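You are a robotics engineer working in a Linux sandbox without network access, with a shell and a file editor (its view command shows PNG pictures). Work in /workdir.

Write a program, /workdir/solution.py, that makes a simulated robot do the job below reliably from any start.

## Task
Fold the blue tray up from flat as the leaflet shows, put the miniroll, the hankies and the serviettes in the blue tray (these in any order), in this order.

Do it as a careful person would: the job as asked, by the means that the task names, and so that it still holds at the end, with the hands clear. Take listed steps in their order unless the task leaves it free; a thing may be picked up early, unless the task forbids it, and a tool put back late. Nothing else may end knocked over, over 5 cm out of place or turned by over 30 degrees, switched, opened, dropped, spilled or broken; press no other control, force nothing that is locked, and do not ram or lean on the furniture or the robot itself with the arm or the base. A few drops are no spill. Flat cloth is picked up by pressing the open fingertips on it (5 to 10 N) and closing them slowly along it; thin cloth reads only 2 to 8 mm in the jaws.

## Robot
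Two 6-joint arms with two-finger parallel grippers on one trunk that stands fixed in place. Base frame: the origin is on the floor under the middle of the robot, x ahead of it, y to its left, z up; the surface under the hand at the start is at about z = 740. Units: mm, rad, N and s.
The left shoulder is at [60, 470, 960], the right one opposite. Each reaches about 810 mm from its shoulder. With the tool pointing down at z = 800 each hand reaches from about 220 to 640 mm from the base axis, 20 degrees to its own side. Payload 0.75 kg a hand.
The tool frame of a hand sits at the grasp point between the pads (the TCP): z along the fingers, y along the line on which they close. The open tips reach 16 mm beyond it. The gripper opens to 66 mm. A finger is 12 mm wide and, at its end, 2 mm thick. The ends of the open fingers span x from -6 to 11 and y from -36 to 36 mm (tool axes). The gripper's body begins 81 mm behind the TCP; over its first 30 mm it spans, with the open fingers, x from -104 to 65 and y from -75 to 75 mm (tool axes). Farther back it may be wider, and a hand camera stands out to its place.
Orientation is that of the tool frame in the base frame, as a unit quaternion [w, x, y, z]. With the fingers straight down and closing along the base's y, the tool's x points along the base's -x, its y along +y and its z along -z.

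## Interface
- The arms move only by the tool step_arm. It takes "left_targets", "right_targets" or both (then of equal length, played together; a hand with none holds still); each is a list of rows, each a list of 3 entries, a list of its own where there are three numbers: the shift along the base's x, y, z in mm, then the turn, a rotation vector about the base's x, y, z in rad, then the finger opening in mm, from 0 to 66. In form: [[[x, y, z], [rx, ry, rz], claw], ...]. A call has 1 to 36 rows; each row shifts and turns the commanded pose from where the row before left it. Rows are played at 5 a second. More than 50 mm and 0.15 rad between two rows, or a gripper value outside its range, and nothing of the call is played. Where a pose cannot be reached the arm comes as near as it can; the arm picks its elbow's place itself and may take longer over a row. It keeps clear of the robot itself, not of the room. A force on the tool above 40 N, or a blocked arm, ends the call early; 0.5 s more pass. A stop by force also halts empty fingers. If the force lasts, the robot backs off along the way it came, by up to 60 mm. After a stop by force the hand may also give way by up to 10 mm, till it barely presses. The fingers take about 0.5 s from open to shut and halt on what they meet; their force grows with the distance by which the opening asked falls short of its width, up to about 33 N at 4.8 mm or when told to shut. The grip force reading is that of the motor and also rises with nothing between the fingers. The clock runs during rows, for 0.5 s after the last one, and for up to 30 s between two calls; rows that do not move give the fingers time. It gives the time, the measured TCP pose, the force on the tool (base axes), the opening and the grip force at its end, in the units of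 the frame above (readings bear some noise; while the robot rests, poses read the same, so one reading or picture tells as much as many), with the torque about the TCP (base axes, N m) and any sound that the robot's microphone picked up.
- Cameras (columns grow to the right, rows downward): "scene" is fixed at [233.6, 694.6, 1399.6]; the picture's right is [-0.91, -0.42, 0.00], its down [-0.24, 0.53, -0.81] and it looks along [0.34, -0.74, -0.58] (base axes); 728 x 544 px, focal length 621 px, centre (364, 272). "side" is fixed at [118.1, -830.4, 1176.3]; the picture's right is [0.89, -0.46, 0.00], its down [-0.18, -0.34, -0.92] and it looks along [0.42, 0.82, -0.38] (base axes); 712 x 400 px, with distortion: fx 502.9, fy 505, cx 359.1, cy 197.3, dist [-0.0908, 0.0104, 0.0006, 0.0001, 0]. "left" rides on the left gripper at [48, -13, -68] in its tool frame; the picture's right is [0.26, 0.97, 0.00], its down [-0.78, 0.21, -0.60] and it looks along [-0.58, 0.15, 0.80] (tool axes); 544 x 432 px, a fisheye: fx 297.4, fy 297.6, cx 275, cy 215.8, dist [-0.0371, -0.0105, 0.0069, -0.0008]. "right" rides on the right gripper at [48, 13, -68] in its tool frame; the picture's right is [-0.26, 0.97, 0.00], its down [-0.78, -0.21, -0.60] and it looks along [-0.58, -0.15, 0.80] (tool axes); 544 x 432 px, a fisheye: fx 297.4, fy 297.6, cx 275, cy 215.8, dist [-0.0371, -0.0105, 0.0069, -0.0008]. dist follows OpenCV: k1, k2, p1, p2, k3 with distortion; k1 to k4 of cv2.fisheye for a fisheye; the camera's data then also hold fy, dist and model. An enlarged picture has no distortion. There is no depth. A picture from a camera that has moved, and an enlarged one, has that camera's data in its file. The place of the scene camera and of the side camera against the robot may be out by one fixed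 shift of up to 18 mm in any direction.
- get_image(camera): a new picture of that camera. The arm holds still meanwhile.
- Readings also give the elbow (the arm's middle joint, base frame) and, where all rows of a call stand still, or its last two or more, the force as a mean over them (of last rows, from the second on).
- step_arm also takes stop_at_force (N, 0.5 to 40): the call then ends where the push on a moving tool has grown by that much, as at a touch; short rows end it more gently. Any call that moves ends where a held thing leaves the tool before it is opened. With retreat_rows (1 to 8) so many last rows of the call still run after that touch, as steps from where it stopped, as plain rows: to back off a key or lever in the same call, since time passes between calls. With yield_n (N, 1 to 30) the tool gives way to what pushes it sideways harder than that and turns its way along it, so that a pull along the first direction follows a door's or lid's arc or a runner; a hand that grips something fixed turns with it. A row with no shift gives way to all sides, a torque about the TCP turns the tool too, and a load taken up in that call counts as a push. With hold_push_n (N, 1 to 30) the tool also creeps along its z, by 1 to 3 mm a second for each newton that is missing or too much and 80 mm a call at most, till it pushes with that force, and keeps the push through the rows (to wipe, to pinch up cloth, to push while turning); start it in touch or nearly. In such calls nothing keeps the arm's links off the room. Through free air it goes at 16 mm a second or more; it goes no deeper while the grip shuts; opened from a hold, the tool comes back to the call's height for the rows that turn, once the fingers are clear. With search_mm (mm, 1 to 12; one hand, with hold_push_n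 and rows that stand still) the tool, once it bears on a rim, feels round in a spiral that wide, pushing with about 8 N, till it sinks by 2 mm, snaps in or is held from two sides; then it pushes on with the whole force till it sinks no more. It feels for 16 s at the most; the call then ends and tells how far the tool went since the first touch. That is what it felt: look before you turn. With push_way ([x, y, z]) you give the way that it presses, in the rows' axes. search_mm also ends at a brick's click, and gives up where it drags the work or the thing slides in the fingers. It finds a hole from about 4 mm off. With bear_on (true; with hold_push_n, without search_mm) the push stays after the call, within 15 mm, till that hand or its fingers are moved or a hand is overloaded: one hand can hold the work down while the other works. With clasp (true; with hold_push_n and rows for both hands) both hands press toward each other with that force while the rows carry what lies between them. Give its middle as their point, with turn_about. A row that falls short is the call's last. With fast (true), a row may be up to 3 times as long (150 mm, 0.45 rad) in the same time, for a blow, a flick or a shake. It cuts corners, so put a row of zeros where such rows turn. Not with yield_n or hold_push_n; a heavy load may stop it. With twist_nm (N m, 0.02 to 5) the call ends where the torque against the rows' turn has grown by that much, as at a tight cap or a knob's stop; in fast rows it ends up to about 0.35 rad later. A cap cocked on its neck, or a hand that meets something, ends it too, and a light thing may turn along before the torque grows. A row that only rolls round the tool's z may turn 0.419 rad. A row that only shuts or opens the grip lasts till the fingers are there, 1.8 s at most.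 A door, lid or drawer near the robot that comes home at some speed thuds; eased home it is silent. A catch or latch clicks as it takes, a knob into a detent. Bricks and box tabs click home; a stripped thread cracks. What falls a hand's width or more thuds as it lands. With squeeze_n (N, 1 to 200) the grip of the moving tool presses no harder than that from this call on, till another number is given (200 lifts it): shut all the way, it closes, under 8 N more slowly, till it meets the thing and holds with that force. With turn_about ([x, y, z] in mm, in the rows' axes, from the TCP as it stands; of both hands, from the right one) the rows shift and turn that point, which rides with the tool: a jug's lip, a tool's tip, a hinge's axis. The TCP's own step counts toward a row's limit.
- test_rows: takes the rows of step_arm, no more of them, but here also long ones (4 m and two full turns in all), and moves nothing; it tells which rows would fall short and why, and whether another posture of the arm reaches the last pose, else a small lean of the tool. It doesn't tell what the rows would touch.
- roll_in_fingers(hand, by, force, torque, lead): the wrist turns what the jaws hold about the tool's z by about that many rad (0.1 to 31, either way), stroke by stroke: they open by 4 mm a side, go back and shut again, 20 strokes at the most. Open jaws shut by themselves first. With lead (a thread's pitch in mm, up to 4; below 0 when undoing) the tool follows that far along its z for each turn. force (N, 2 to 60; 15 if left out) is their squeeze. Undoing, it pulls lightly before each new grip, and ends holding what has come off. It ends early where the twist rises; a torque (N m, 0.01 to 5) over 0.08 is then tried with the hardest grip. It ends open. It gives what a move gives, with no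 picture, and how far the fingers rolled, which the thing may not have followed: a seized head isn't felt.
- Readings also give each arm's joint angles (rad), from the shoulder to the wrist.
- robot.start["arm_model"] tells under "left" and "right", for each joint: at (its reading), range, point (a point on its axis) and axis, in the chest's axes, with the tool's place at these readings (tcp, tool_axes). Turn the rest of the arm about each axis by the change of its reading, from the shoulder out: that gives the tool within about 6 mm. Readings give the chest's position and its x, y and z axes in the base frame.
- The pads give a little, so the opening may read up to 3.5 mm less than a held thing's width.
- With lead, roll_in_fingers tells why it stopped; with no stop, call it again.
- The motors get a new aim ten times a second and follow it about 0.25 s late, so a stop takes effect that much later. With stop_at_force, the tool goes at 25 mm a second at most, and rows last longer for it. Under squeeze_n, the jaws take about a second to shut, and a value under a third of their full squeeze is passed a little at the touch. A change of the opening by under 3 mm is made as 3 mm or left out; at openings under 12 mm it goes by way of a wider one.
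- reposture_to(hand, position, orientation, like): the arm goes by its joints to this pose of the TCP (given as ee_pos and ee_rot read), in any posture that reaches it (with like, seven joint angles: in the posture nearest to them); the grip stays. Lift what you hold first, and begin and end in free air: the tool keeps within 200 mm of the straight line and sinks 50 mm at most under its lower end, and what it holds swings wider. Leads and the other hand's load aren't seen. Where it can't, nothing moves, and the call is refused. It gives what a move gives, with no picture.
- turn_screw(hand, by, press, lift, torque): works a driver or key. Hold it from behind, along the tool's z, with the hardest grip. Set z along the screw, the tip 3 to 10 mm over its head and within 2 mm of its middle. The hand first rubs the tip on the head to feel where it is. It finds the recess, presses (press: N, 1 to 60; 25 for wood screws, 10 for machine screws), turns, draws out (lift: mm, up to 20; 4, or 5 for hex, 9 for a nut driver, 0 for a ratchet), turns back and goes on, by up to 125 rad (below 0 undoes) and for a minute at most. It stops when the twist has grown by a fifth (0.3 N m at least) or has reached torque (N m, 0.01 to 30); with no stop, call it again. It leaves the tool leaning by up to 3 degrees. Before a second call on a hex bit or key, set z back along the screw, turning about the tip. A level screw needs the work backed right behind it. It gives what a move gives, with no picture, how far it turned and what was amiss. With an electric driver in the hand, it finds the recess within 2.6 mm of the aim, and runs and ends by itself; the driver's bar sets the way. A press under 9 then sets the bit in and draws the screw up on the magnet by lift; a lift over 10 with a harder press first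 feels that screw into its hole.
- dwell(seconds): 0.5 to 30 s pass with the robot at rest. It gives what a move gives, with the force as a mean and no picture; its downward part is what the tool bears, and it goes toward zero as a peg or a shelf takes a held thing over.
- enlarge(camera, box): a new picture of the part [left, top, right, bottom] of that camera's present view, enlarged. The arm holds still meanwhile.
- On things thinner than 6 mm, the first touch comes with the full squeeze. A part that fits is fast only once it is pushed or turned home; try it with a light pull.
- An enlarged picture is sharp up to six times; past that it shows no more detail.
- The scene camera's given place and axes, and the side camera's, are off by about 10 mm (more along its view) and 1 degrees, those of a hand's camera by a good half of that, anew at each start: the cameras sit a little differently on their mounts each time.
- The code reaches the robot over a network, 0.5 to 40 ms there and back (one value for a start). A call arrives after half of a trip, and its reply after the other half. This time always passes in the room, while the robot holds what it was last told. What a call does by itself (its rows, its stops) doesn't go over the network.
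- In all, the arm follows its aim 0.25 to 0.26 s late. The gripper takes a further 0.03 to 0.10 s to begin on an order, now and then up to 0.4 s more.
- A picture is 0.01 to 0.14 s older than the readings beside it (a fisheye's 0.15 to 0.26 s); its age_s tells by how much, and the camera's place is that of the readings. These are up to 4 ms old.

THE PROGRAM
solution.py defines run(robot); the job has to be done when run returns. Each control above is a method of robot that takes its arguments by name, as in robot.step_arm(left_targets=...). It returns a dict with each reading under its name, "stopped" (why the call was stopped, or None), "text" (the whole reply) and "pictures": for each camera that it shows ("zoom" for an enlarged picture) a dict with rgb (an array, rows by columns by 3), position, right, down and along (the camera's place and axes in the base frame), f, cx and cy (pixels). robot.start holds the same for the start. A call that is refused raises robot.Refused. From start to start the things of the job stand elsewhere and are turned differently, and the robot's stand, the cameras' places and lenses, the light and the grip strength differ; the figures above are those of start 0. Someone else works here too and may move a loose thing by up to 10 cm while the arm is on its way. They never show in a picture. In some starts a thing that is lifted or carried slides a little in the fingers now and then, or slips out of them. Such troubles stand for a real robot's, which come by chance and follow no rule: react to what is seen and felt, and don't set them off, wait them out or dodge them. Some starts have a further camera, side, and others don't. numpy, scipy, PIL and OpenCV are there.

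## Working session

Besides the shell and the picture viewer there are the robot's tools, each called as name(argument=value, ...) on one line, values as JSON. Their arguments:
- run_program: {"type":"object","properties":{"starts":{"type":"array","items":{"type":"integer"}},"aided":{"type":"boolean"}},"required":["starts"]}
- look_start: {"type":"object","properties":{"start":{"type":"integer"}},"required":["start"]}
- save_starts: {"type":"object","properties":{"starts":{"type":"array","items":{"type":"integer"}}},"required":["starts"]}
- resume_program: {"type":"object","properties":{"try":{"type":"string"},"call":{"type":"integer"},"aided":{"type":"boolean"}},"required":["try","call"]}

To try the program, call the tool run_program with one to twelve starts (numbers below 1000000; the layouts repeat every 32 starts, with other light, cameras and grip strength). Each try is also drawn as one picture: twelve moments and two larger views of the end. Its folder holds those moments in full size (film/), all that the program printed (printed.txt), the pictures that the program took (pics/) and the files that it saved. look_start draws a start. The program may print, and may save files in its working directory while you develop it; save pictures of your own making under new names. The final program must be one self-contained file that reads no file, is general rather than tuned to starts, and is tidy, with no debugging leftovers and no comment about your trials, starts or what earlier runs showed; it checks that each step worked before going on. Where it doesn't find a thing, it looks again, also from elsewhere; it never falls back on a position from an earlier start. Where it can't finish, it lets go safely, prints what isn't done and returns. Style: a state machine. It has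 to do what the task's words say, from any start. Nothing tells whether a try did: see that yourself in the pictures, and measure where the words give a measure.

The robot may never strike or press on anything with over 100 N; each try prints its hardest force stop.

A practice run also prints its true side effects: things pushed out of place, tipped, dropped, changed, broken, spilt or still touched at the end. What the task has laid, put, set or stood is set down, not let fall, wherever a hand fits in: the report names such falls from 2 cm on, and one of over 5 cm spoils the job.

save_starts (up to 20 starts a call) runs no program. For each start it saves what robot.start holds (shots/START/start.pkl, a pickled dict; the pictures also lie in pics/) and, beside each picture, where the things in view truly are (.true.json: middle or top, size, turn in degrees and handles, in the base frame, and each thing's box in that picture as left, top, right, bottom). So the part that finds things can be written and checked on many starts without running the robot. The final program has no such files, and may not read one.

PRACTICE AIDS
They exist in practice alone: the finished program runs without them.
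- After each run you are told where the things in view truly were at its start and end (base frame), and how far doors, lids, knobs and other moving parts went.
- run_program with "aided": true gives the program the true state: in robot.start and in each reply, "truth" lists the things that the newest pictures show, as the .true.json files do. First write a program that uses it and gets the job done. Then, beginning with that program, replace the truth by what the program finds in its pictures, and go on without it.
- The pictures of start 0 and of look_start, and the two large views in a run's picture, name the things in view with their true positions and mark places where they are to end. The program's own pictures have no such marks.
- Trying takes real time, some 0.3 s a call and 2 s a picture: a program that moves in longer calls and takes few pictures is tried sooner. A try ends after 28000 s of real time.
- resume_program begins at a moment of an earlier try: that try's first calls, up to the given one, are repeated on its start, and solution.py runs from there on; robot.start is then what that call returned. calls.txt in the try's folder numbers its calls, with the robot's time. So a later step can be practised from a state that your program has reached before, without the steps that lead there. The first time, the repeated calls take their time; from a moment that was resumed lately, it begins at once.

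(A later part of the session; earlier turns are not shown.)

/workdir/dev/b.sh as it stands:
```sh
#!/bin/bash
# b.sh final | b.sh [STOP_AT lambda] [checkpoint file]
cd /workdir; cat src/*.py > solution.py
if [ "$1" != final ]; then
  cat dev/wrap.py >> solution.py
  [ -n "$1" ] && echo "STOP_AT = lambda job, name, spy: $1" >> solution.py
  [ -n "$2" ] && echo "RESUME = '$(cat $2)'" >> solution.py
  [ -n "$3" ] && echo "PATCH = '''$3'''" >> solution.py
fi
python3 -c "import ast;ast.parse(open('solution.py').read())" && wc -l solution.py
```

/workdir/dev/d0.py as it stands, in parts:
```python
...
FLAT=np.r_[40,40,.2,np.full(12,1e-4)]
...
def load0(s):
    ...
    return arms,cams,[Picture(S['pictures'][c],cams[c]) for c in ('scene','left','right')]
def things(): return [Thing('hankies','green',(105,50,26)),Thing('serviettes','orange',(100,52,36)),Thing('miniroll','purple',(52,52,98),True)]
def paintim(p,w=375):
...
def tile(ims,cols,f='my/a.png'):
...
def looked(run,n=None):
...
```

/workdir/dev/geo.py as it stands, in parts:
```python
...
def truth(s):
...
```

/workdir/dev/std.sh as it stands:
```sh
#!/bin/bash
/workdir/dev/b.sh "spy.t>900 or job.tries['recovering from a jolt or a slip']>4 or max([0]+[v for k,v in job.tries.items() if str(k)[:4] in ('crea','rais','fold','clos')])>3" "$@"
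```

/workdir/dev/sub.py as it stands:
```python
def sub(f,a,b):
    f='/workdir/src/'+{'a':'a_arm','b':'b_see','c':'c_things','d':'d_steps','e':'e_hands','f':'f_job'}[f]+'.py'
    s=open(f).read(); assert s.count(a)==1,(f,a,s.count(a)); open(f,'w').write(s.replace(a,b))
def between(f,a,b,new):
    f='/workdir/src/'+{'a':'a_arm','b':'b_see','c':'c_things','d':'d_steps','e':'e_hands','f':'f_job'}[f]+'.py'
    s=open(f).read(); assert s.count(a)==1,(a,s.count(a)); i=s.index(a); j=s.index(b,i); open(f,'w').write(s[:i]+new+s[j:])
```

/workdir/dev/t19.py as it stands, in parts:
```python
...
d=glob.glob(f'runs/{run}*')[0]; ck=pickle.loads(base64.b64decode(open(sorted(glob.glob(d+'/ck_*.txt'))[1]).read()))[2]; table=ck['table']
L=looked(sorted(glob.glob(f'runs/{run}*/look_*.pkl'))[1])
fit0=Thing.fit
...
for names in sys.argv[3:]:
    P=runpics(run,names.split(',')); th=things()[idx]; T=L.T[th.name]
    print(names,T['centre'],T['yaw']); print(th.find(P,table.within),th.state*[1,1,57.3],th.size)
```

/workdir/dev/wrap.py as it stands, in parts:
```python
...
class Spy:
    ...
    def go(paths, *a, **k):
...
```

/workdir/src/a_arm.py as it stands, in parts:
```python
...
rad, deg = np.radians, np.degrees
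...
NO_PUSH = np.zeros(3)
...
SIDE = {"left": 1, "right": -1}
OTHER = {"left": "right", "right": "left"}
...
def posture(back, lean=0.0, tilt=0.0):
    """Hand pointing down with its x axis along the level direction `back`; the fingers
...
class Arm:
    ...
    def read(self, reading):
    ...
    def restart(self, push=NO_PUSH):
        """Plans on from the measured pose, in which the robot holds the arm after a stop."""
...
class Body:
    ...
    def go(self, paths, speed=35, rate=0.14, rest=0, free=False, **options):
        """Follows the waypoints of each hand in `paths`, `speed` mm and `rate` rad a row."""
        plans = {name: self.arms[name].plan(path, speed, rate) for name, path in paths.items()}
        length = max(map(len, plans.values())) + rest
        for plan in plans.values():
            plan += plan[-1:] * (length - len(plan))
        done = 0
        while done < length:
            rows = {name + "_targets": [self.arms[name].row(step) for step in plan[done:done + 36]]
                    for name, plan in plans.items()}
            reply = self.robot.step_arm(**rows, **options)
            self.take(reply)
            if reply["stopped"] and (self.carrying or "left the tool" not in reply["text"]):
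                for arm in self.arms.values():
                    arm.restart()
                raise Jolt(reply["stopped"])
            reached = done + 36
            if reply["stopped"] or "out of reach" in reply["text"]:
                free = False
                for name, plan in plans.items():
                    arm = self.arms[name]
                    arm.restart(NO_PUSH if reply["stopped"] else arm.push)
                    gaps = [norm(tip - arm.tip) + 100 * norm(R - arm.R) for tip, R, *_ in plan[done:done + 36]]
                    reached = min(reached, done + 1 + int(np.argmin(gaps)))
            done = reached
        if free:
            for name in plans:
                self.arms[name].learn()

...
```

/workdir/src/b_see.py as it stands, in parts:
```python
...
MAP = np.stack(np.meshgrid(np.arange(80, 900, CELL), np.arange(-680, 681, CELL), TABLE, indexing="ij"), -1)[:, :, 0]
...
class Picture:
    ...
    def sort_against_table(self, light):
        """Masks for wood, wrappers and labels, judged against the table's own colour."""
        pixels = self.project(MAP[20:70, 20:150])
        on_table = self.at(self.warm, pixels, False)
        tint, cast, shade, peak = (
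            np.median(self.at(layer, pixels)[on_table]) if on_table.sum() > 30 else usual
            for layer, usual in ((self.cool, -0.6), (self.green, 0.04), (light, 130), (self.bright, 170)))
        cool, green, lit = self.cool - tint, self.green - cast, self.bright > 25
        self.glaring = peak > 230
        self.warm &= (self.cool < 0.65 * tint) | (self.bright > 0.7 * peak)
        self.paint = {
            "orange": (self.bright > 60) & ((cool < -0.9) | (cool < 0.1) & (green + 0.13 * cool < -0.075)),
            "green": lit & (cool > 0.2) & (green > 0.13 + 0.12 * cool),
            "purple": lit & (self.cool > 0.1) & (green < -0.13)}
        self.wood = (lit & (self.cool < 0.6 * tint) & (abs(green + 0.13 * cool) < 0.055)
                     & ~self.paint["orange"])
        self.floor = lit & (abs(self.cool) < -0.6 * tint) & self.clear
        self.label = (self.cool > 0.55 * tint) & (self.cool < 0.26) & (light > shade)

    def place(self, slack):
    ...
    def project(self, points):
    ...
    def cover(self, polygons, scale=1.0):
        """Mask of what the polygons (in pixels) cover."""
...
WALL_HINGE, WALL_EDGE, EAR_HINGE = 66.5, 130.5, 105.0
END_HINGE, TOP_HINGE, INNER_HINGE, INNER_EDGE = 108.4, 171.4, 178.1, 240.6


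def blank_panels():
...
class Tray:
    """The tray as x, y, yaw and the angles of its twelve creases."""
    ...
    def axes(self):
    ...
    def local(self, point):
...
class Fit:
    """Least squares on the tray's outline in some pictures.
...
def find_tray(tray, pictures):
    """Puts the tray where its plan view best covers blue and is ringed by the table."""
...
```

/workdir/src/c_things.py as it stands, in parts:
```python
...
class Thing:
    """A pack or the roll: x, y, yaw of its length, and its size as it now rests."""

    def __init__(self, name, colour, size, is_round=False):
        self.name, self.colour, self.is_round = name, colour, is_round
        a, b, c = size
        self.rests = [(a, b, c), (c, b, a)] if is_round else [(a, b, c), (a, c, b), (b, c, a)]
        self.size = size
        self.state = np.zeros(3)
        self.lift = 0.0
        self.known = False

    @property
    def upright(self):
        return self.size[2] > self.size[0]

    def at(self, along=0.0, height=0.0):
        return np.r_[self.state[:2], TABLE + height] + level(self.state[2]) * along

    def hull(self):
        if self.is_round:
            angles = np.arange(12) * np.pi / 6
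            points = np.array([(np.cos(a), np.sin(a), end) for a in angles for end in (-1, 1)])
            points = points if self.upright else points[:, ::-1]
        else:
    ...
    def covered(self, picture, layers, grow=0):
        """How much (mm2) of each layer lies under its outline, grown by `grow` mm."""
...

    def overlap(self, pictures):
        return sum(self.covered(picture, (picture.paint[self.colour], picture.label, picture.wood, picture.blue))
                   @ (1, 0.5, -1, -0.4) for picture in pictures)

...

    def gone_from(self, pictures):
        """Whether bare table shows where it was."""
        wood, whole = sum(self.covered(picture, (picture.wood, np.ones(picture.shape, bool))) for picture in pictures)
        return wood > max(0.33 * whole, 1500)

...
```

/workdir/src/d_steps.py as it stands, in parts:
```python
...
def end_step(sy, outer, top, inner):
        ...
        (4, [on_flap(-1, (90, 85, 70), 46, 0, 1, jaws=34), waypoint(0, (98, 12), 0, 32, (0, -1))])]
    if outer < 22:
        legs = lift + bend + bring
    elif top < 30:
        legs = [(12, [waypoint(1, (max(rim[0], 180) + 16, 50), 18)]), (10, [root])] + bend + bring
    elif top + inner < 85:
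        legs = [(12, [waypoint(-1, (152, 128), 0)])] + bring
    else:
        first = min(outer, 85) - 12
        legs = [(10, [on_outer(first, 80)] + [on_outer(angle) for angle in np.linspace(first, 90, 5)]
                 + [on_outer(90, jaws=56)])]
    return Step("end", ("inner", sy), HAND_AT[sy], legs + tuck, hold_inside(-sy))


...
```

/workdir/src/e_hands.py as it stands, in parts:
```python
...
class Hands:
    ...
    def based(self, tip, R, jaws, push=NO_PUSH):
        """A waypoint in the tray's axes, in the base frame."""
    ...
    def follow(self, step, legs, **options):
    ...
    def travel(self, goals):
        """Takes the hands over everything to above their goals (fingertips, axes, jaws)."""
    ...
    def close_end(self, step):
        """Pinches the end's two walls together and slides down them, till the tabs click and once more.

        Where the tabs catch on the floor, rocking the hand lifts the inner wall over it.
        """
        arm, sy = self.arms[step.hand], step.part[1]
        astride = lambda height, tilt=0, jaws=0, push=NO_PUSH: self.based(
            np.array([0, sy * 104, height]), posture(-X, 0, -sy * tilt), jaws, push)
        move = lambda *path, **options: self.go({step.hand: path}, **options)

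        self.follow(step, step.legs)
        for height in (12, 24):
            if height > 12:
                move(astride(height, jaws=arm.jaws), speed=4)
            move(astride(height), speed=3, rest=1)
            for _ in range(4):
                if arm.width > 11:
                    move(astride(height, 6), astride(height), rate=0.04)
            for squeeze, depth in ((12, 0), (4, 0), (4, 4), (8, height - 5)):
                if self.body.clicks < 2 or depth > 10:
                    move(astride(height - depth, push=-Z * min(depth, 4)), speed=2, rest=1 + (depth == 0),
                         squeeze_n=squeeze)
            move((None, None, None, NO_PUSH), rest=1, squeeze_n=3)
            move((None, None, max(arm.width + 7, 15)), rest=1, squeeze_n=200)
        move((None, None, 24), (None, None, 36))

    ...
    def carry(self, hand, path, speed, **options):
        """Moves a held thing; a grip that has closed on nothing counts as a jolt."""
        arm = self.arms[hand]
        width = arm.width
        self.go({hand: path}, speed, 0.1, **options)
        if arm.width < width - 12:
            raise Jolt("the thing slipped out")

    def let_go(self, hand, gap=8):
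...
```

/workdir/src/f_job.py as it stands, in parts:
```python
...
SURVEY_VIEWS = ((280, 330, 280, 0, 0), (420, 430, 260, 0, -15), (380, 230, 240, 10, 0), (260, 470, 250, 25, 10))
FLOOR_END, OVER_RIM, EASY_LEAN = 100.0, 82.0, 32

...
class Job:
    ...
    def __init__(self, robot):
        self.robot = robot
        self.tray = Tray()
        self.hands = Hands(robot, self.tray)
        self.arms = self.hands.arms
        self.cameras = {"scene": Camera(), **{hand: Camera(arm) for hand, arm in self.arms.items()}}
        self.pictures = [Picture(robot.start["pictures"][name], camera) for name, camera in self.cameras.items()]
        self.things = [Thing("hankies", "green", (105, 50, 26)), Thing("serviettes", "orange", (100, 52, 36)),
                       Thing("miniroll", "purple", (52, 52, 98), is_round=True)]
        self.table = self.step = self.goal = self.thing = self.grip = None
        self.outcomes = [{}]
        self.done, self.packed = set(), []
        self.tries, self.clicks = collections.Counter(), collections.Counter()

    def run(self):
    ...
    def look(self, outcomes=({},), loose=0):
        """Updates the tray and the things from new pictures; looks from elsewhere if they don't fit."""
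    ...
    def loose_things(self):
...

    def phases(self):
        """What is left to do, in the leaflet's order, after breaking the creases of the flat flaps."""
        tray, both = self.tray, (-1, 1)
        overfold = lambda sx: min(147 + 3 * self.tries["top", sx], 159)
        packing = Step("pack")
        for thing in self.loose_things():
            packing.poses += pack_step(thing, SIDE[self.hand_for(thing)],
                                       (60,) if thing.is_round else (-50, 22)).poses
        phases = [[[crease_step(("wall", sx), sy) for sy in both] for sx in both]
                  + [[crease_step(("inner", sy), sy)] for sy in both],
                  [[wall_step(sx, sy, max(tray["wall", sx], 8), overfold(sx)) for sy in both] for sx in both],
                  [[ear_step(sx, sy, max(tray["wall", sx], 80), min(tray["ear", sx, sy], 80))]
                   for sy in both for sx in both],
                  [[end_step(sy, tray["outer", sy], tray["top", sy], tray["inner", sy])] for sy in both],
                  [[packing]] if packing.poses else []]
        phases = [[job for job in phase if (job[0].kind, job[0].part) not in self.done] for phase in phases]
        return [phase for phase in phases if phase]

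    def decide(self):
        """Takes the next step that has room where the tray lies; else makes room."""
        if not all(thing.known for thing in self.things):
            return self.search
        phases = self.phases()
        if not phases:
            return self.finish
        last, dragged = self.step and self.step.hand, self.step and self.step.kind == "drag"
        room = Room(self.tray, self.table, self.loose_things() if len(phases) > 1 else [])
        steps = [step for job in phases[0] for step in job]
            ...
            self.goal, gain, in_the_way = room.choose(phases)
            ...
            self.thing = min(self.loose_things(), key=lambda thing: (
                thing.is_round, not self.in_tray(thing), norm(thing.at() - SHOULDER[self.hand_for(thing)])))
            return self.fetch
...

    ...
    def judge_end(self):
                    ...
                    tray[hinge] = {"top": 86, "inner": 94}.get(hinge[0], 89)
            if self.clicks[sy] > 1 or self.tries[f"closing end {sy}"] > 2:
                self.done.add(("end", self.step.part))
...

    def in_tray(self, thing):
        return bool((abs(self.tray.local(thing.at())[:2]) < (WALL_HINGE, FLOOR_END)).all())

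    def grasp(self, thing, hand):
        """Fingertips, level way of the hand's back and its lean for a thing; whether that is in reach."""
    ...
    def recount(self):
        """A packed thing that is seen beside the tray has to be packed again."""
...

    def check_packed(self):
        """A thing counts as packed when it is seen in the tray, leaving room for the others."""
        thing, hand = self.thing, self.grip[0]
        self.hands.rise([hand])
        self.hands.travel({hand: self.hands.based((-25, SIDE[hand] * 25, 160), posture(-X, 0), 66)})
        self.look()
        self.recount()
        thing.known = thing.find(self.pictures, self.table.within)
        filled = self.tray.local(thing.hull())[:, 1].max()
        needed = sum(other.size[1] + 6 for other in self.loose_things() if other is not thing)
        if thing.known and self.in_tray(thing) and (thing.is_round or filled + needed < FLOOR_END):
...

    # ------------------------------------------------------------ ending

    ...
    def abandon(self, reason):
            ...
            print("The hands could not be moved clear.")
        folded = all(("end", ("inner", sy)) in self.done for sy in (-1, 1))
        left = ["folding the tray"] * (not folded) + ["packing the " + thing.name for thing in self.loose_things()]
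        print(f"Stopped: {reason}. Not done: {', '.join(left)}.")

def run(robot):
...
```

View /workdir/my/a.png

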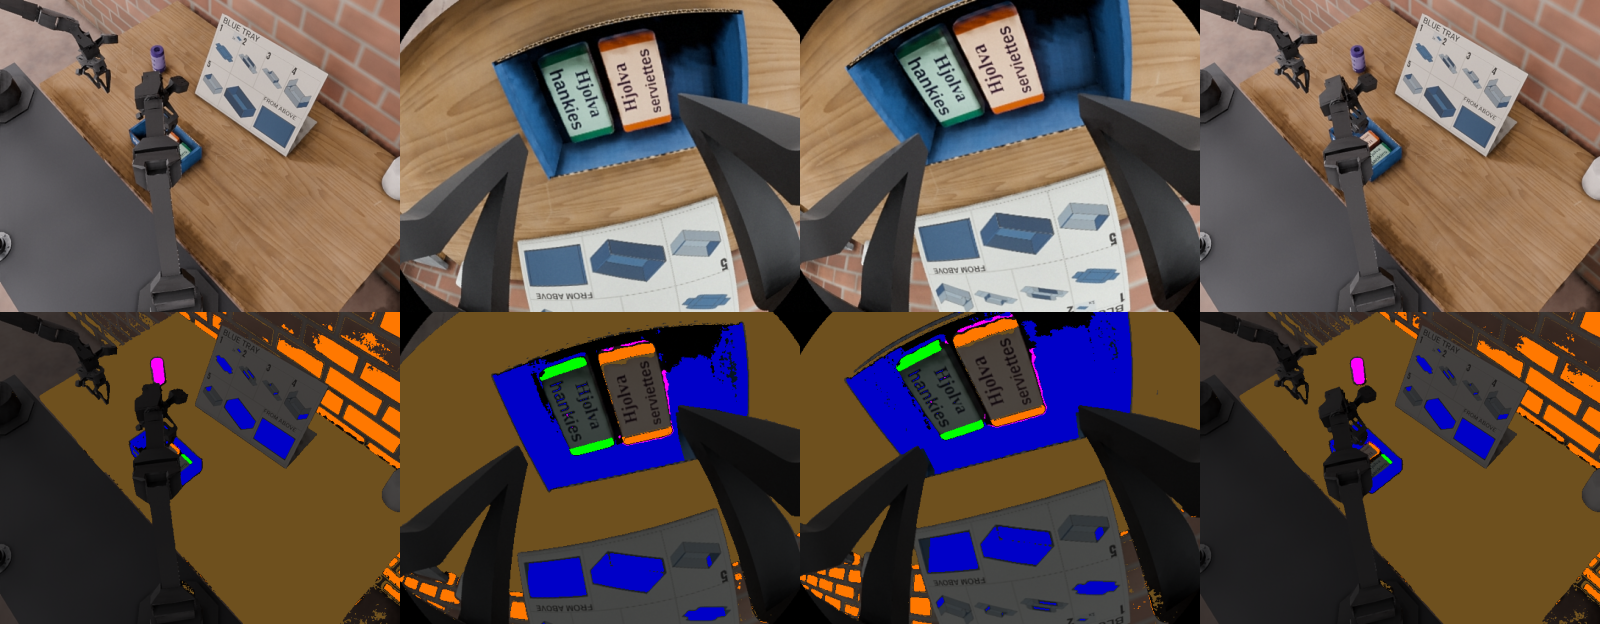

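```bash
cd /workdir && cat dev/t15.py; cat > dev/t28.py <<'E'
exec(open('dev/d0.py').read())
import collections
R=collections.defaultdict(list)
def add(P,T,tag):
    for p in P:
        pixels = p.project(MAP[20:70, 20:150]); on=p.at(p.warm,pixels,False)
        if on.sum()<30: continue
        cast=np.median(p.at(p.green,pixels)[on])
        for th in things():
            t=T.get(th.name)
            if not t or abs(t['centre'][2]-(740+th.size[2]/2))>5: continue
            th.state=np.r_[t['centre'][:2],rad(t['yaw'])]
            pts=th.hull(); pts-=np.sign(pts-pts.mean(0))*6
            if (th.at()-p.position)@p.axes[:,2]<40: continue
            m=p.cover([cv2.convexHull(p.project(pts).astype(np.float32))[:,0]])>0
            if (m&p.paint[th.colour]).sum()<30: continue
            m&=p.label
            if m.sum()>150: R[th.name].append(np.median(p.green[m])-cast)
for f in sorted(glob.glob('runs/0[67]*/look_*.pkl')):
    if hash(f)%5: continue
    try: L=looked(f)
    except Exception as e: continue
    add(L.pics,L.T,f)
for k,v in R.items(): print(k,len(v),['%.3f'%x for x in np.percentile(v,[0,1,5,25,50,75,95,99,100])])
E
python3 dev/t28.py
```

```text
exec(open('dev/d0.py').read())
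from multiprocessing import Pool
def one(s):
    cv2.setNumThreads(1)
    arms,cams,P=load0(s); t=Tray(); find_tray(t,P)
    Fit(t,FLAT,P,True).run((40,30,20,12,6,3)); c,y=true_tray(s); e=np.r_[t.state[:2]-c[:2],wrapped(deg(t.state[2]-y),180)]
    t0=time.time(); tb=Table(P,t); th=things(); T=truth(s); g,b=t.agreement(P); o='%3d L%d %s ag %d/%d edge %d'%(s,s%32,e,g,b,tb.edge); bad=norm(e)>20 or b>.05*g or g<80
    for k in th:
        ok=k.find(P,tb.within); g=T.get(k.name)
        if g is None: o+=' | %s unseen%s'%(k.name[:3],' FOUND' if ok else ''); bad|=ok; continue
        d=k.state[:2]-g['centre'][:2]-e[:2]; a=0 if k.is_round else wrapped(deg(k.state[2])-g['yaw'],180)
        bad|=not ok or k.size!=k.rests[0] or norm(d)>16 or abs(a)>12
        o+=' | %s %s %.0f%s'%(k.name[:3],d,a,'' if k.size==k.rests[0] else ' REST') if ok else ' | %s ---'%k.name[:3]
    pickle.dump((t.state,tb.edge,tb.clutter(th),[k.state for k in th],[k.known for k in th]),open(f'my/lay{s}.pkl','wb')) if s>=200 else 0
    return s,bad,o+' %.1fs'%(time.time()-t0),tb.edge-e[0]
if __name__=='__main__':
    S=eval(sys.argv[1]); E={}
    with Pool(4) as p:
        for s,bad,o,edge in p.imap(one,S):
            E.setdefault(s%32,[]).append(int(edge))
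            if bad: print(o,flush=True)
    print({k:E[k] for k in sorted(E)})
hankies 213 ['-0.098', '-0.013', '0.003', '0.029', '0.039', '0.048', '0.057', '0.062', '0.079']
serviettes 214 ['-0.115', '-0.094', '-0.093', '-0.060', '-0.054', '-0.047', '-0.027', '-0.014', '0.006']
miniroll 141 ['-0.259', '-0.247', '-0.229', '-0.198', '-0.163', '-0.137', '-0.104', '-0.071', '-0.054']
```

```bash
cd /workdir && python3 - <<'E'
exec(open('dev/sub.py').read())
import re
sub('a','''            if reply["stopped"] and (self.carrying or "left the tool" not in reply["text"]):
                for arm in self.arms.values():
                    arm.restart()
''','''            slipped = "left the tool" in reply["text"]
            if reply["stopped"] and (self.carrying or not slipped):
                self.carrying &= not slipped
                for arm in self.arms.values():
                    arm.restart()
''')
sub('b','''        self.label = (self.cool > 0.55 * tint) & (self.cool < 0.26) & (light > shade)
''','''        pale = (self.cool > 0.55 * tint) & (self.cool < 0.26) & (light > shade)
        self.label = {"orange": pale & (green < 0.01), "green": pale & (green > -0.025), "purple": pale & (green < 0)}
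''')
sub('c','''    def __init__(self, name, colour, size, is_round=False):
        self.name, self.colour, self.is_round = name, colour, is_round
''','''    def __init__(self, name, colour, size, tray, is_round=False):
        self.name, self.colour, self.tray, self.is_round = name, colour, tray, is_round
''')
sub('c','''    def at(self, along=0.0, height=0.0):''','''    @property
    def in_tray(self):
        return bool((abs(self.tray.local(self.at())[:2]) < (WALL_HINGE, FLOOR_END)).all())

    def at(self, along=0.0, height=0.0):''')
between('c','''    def overlap(self, pictures):''','''    def gone_from''','''    def layers(self, picture):
        return picture.paint[self.colour], picture.label[self.colour], picture.wood, picture.blue

    def overlap(self, pictures):
        return sum(self.covered(picture, self.layers(picture)) @ (1, 0.5, -1, -0.4) for picture in pictures)

    def shown_in(self, picture):
        """Whether it fills its outline as it should and, unless in the tray's shade, has bare ground round it."""
        layers = *self.layers(picture), np.ones(picture.shape, bool)
        paint, label, wood, _, whole = inner = self.covered(picture, layers)
        stray, _, *ground, ring = self.covered(picture, layers, 10) - inner
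        return (paint > 400 and paint + label > max(0.4 * whole, 1800) and wood < 0.3 * whole
                and stray < 0.15 * ring and (self.in_tray or sum(ground) > 0.45 * ring))

''')
sub('b','''END_HINGE, TOP_HINGE, INNER_HINGE, INNER_EDGE = 108.4, 171.4, 178.1, 240.6
''','''END_HINGE, TOP_HINGE, INNER_HINGE, INNER_EDGE = 108.4, 171.4, 178.1, 240.6
FLOOR_END = 100.0
''')
sub('f','''FLOOR_END, OVER_RIM, EASY_LEAN = 100.0, 82.0, 32''','''OVER_RIM, EASY_LEAN = 82.0, 32''')
sub('f','''        self.things = [Thing("hankies", "green", (105, 50, 26)), Thing("serviettes", "orange", (100, 52, 36)),
                       Thing("miniroll", "purple", (52, 52, 98), is_round=True)]''','''        self.things = [Thing("hankies", "green", (105, 50, 26), self.tray),
                       Thing("serviettes", "orange", (100, 52, 36), self.tray),
                       Thing("miniroll", "purple", (52, 52, 98), self.tray, is_round=True)]''')
between('f','''    def in_tray(self, thing):''','''    def grasp(''','')
s=open('src/f_job.py').read(); s=s.replace('self.in_tray(thing)','thing.in_tray'); open('src/f_job.py','w').write(s)
sub('f','''    def phases(self):''','''    def folded(self):
        return all(("end", ("inner", sy)) in self.done for sy in (-1, 1))

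    def settled(self, thing):
        """Whether a thing lies in the finished tray and leaves room for the others."""
        filled = self.tray.local(thing.hull())[:, 1].max()
        needed = sum(other.size[1] + 6 for other in self.loose_things() if other is not thing)
        return self.folded() and thing.in_tray and (thing.is_round or filled + needed < FLOOR_END)

    def phases(self):''')
sub('f','''            return self.search
        phases = self.phases()''','''            return self.search
        self.packed += list(filter(self.settled, self.loose_things()))
        phases = self.phases()''')
between('f','''    def check_packed(self):''','''    # ------------------------------------------------------------ ending''','''    def check_packed(self):
        """Looks into the tray from above to see where the thing has come to lie."""
        hand = self.grip[0]
        self.hands.travel({hand: self.hands.based((-25, SIDE[hand] * 25, 160), posture(-X, 0), 66)})
        self.thing.known = False
        self.look()
        self.recount()
        return self.decide

''')
sub('f','''        folded = all(("end", ("inner", sy)) in self.done for sy in (-1, 1))
        left = ["folding the tray"] * (not folded) + ["packing the " + thing.name for thing in self.loose_things()]
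''','''        left = ["folding the tray"] * (not self.folded())
        left += ["packing the " + thing.name for thing in self.loose_things()]
''')
sub('f','''            if self.clicks[sy] > 1 or self.tries[f"closing end {sy}"] > 2:''','''            if self.clicks[sy] >= (2 if self.tries[f"closing end {sy}"] < 3 else 1):''')
sub('d','first = min(outer, 85) - 12','first = min(outer, 48) - 12')
sub('e','''        self.follow(step, step.legs)
        for height in (12, 24):''','''        self.follow(step, step.legs)
        self.go({OTHER[step.hand]: [(None, None, None, NO_PUSH)]})
        for height in (12, 24):''')
sub('e','''        if arm.width < width - 12:
            raise''','''        if arm.width < width - 12:
            self.body.carrying = False
            raise''')
s=open('dev/d0.py').read()
s=s.replace("def things(): return [Thing('hankies','green',(105,50,26)),Thing('serviettes','orange',(100,52,36)),Thing('miniroll','purple',(52,52,98),True)]","def things(t=None):\n    t=t or Tray(); return [Thing('hankies','green',(105,50,26),t),Thing('serviettes','orange',(100,52,36),t),Thing('miniroll','purple',(52,52,98),t,True)]")
open('dev/d0.py','w').write(s)
s=open('dev/t19.py').read().replace("L=looked(sorted(glob.glob(f'runs/{run}*/look_*.pkl'))[1])","L=looked(sorted(glob.glob(f'runs/{run}*/look_*.pkl'))[-1])").replace('things()[idx]','things(L.tray)[idx]'); open('dev/t19.py','w').write(s)
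E
python3 dev/t19.py 071_start47 1 393_scene,394_left,395_right 397_scene,398_left,399_right 401_right,402_scene 404_right,405_scene;  python3 dev/t19.py 071_start47 0 393_scene,394_left,395_right 401_right,402_scene; time python3 dev/t15.py "range(200,280)"
```

```text
393_scene,394_left,395_right [379.0, -22.0, 761.0] -179.0
   from [ 360.0    0.0    0.0] 3 -> [381.7 -20.4   2.5] (100, 52, 36) 6276 [np.False_, True, True]
   from [464.0 -40.0   0.0] 3 -> [382.1 -19.7   1.4] (100, 52, 36) 6283 [np.False_, True, True]
True [382.1 -19.7   1.4] (100, 52, 36)
397_scene,398_left,399_right [379.0, -22.0, 761.0] -179.0
   from [ 744.0  584.0    0.0] 2 -> [ 737.1  616.4   80.0] (100, 52, 36) 1466 [np.False_, np.True_]
   from [368.0  -8.0   0.0] 3 -> [382.5 -23.5   0.8] (100, 52, 36) 7712 [True, True, True]
   from [ 848.0  544.0    0.0] 2 -> [ 860.0  596.0   23.7] (100, 36, 52) 217 [np.True_, np.False_]
   from [472.0 -48.0   0.0] 3 -> [385.0 -22.5  -0.1] (100, 52, 36) 7671 [True, True, True]
True [382.5 -23.5   0.8] (100, 52, 36)
401_right,402_scene [379.0, -22.0, 761.0] -179.0
   from [424.0 -24.0   0.0] 2 -> [382.0 -20.3   1.7] (100, 52, 36) 4347 [True, np.False_]
   from [312.0 -24.0   0.0] 1 -> [382.1 -20.4   2.1] (100, 52, 36) 3122 [True]
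True [382.0 -20.3   1.7] (100, 52, 36)
404_right,405_scene [379.0, -22.0, 761.0] -179.0
   from [ 624.0  504.0    0.0] 1 -> [ 690.0  579.0  177.8] (100, 52, 36) 772 [np.False_]
   from [424.0 -24.0   0.0] 1 -> [379.7 -18.1  -1.2] (100, 52, 36) 2840 [True]
   from [312.0 -32.0   0.0] 1 -> [379.3 -18.6  -0.8] (100, 52, 36) 2837 [True]
True [379.7 -18.1  -1.2] (100, 52, 36)
393_scene,394_left,395_right [381.0, -84.0, 756.0] 1.0
   from [432.0 -88.0   0.0] 3 -> [384.1 -84.7   5.0] (105, 50, 26) 4499 [np.False_, True, True]
   from [320.0 -88.0   0.0] 2 -> [384.2 -87.1   2.7] (105, 50, 26) 4009 [True, True]
True [384.1 -84.7   5.0] (105, 50, 26)
401_right,402_scene [381.0, -84.0, 756.0] 1.0
   from [432.0 -80.0   0.0] 2 -> [383.9 -82.3   2.6] (105, 50, 26) 3509 [True, True]
   from [320.0 -80.0   0.0] 1 -> [384.4 -84.8   1.4] (105, 50, 26) 2522 [True]
True [383.9 -82.3   2.6] (105, 50, 26)
204 L12 [10.9 -1.3 -0.6] ag 244/0 edge 216 | han [-2.7 -2.6] -1 | ser [-5.7 -0.6] -0 | min --- 10.3s
225 L1 [-1.0 -2.0  0.4] ag 256/0 edge 256 | han [ 2.3 -0.1] 1 | ser [ 2.1  0.4] 1 | min --- 6.7s
233 L9 [ 7.4  3.2  0.0] ag 190/0 edge 264 | han [ 2.4  1.7] 0 | ser [-0.6 -0.8] -0 | min --- 8.9s
257 L1 [-0.1 -2.1 -0.4] ag 257/0 edge 256 | han [-2.4 -0.8] 0 | ser [-1.9 -2.2] 0 | min --- 7.1s
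258 L2 [-1.2 -9.4  0.2] ag 205/0 edge 208 | han [ 4.0 -0.5] 0 | ser [ 1.9 -0.0] -1 | min --- 7.3s
262 L6 [ 2.4 -1.8 -0.2] ag 215/0 edge 360 | han [ 0.2 -1.3] 0 | ser [-1.7  0.9] 0 | min --- 5.9s
266 L10 [-4.4  2.4  0.3] ag 216/0 edge 256 | han [ 2.8  2.5] 1 | ser [ 0.7 -0.6] -0 | min --- 7.9s
{0: [261, 263], 1: [257, 256], 2: [206, 209], 3: [258, 260], 4: [255, 262], 5: [257, 262], 6: [355, 357], 7: [304, 310], 8: [259, 255, 257], 9: [254, 256, 256], 10: [260, 255, 260], 11: [209, 210, 211], 12: [205, 212, 208], 13: [260, 257, 261], 14: [207, 211, 212], 15: [207, 207, 214], 16: [259, 248, 258], 17: [203, 173, 180], 18: [261, 255, 262], 19: [244, 178, 164], 20: [211, 209, 208], 21: [260, 255, 256], 22: [312, 302, 304], 23: [205, 212, 201], 24: [257, 255], 25: [261, 257], 26: [214, 208], 27: [204, 209], 28: [257, 263], 29: [168, 164], 30: [215, 204], 31: [303, 304]}
real	3m9.453s
user	5m36.693s
sys	0m0.740s
```

```bash
cd /workdir && cat > dev/t29.py <<'E'
exec(open('dev/d0.py').read())
FL=FLAT; ims=[]
for s in (257,258,262,266):
    arms,cams,P=load0(s); t=Tray(); find_tray(t,P); Fit(t,FLAT,P,True).run((40,30,20,12,6,3)); T=truth(s); th=things()[2]; th.state[:2]=T['miniroll']['centre'][:2]
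    for p in P:
        L=*th.layers(p),np.ones(p.shape,bool); a=th.covered(p,L); b=th.covered(p,L,10)-a
        if a[0]>50: print(s,p.arm and p.arm.name,a,b,th.shown_in(p)); 
        if a[0]>50:
            u,v=p.project(th.at(0,50)).astype(int); im=cv2.copyMakeBorder(p.data['rgb'],80,80,80,80,0)[v+20:v+140,u+20:u+140]; ims.append(cv2.resize(im,(200,200))[...,::-1])
tile(ims,len(ims))
E
python3 dev/t29.py
```

```text
257 None [  203.2     0.0     4.8     0.0  6159.0] [    9.7    24.2   440.3     0.0  5186.5] False
257 left [  707.8   743.0   160.5     0.0  6190.4] [    0.0     0.0  2365.4     0.0  5671.6] False
258 None [ 1383.2   589.2   219.7     0.0  6022.3] [    0.0    94.9  1877.6     0.0  5093.5] False
258 left [  583.6     0.0     0.0     0.0  6181.1] [  136.1     0.0  1578.0     0.0  5660.3] False
262 None [  308.3    20.2     0.0     0.0  6094.6] [    0.0   202.1   616.5     0.0  4588.7] False
266 None [  726.9    68.0   397.4     0.0  6081.9] [   99.4   136.0  2489.2     0.0  4994.1] False
266 left [ 1546.8     0.0   694.2     0.0  6136.9] [   10.1     0.0  2982.9     0.0  5603.7] False
```

View /workdir/my/a.png

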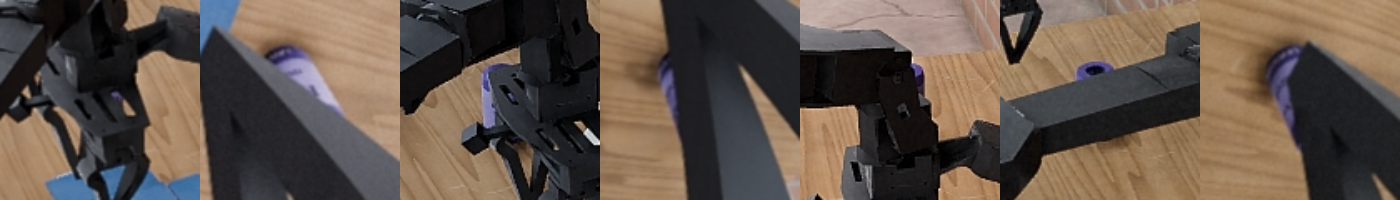

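```bash
cd /workdir; dev/std.sh
```

```text
1967 solution.py
```

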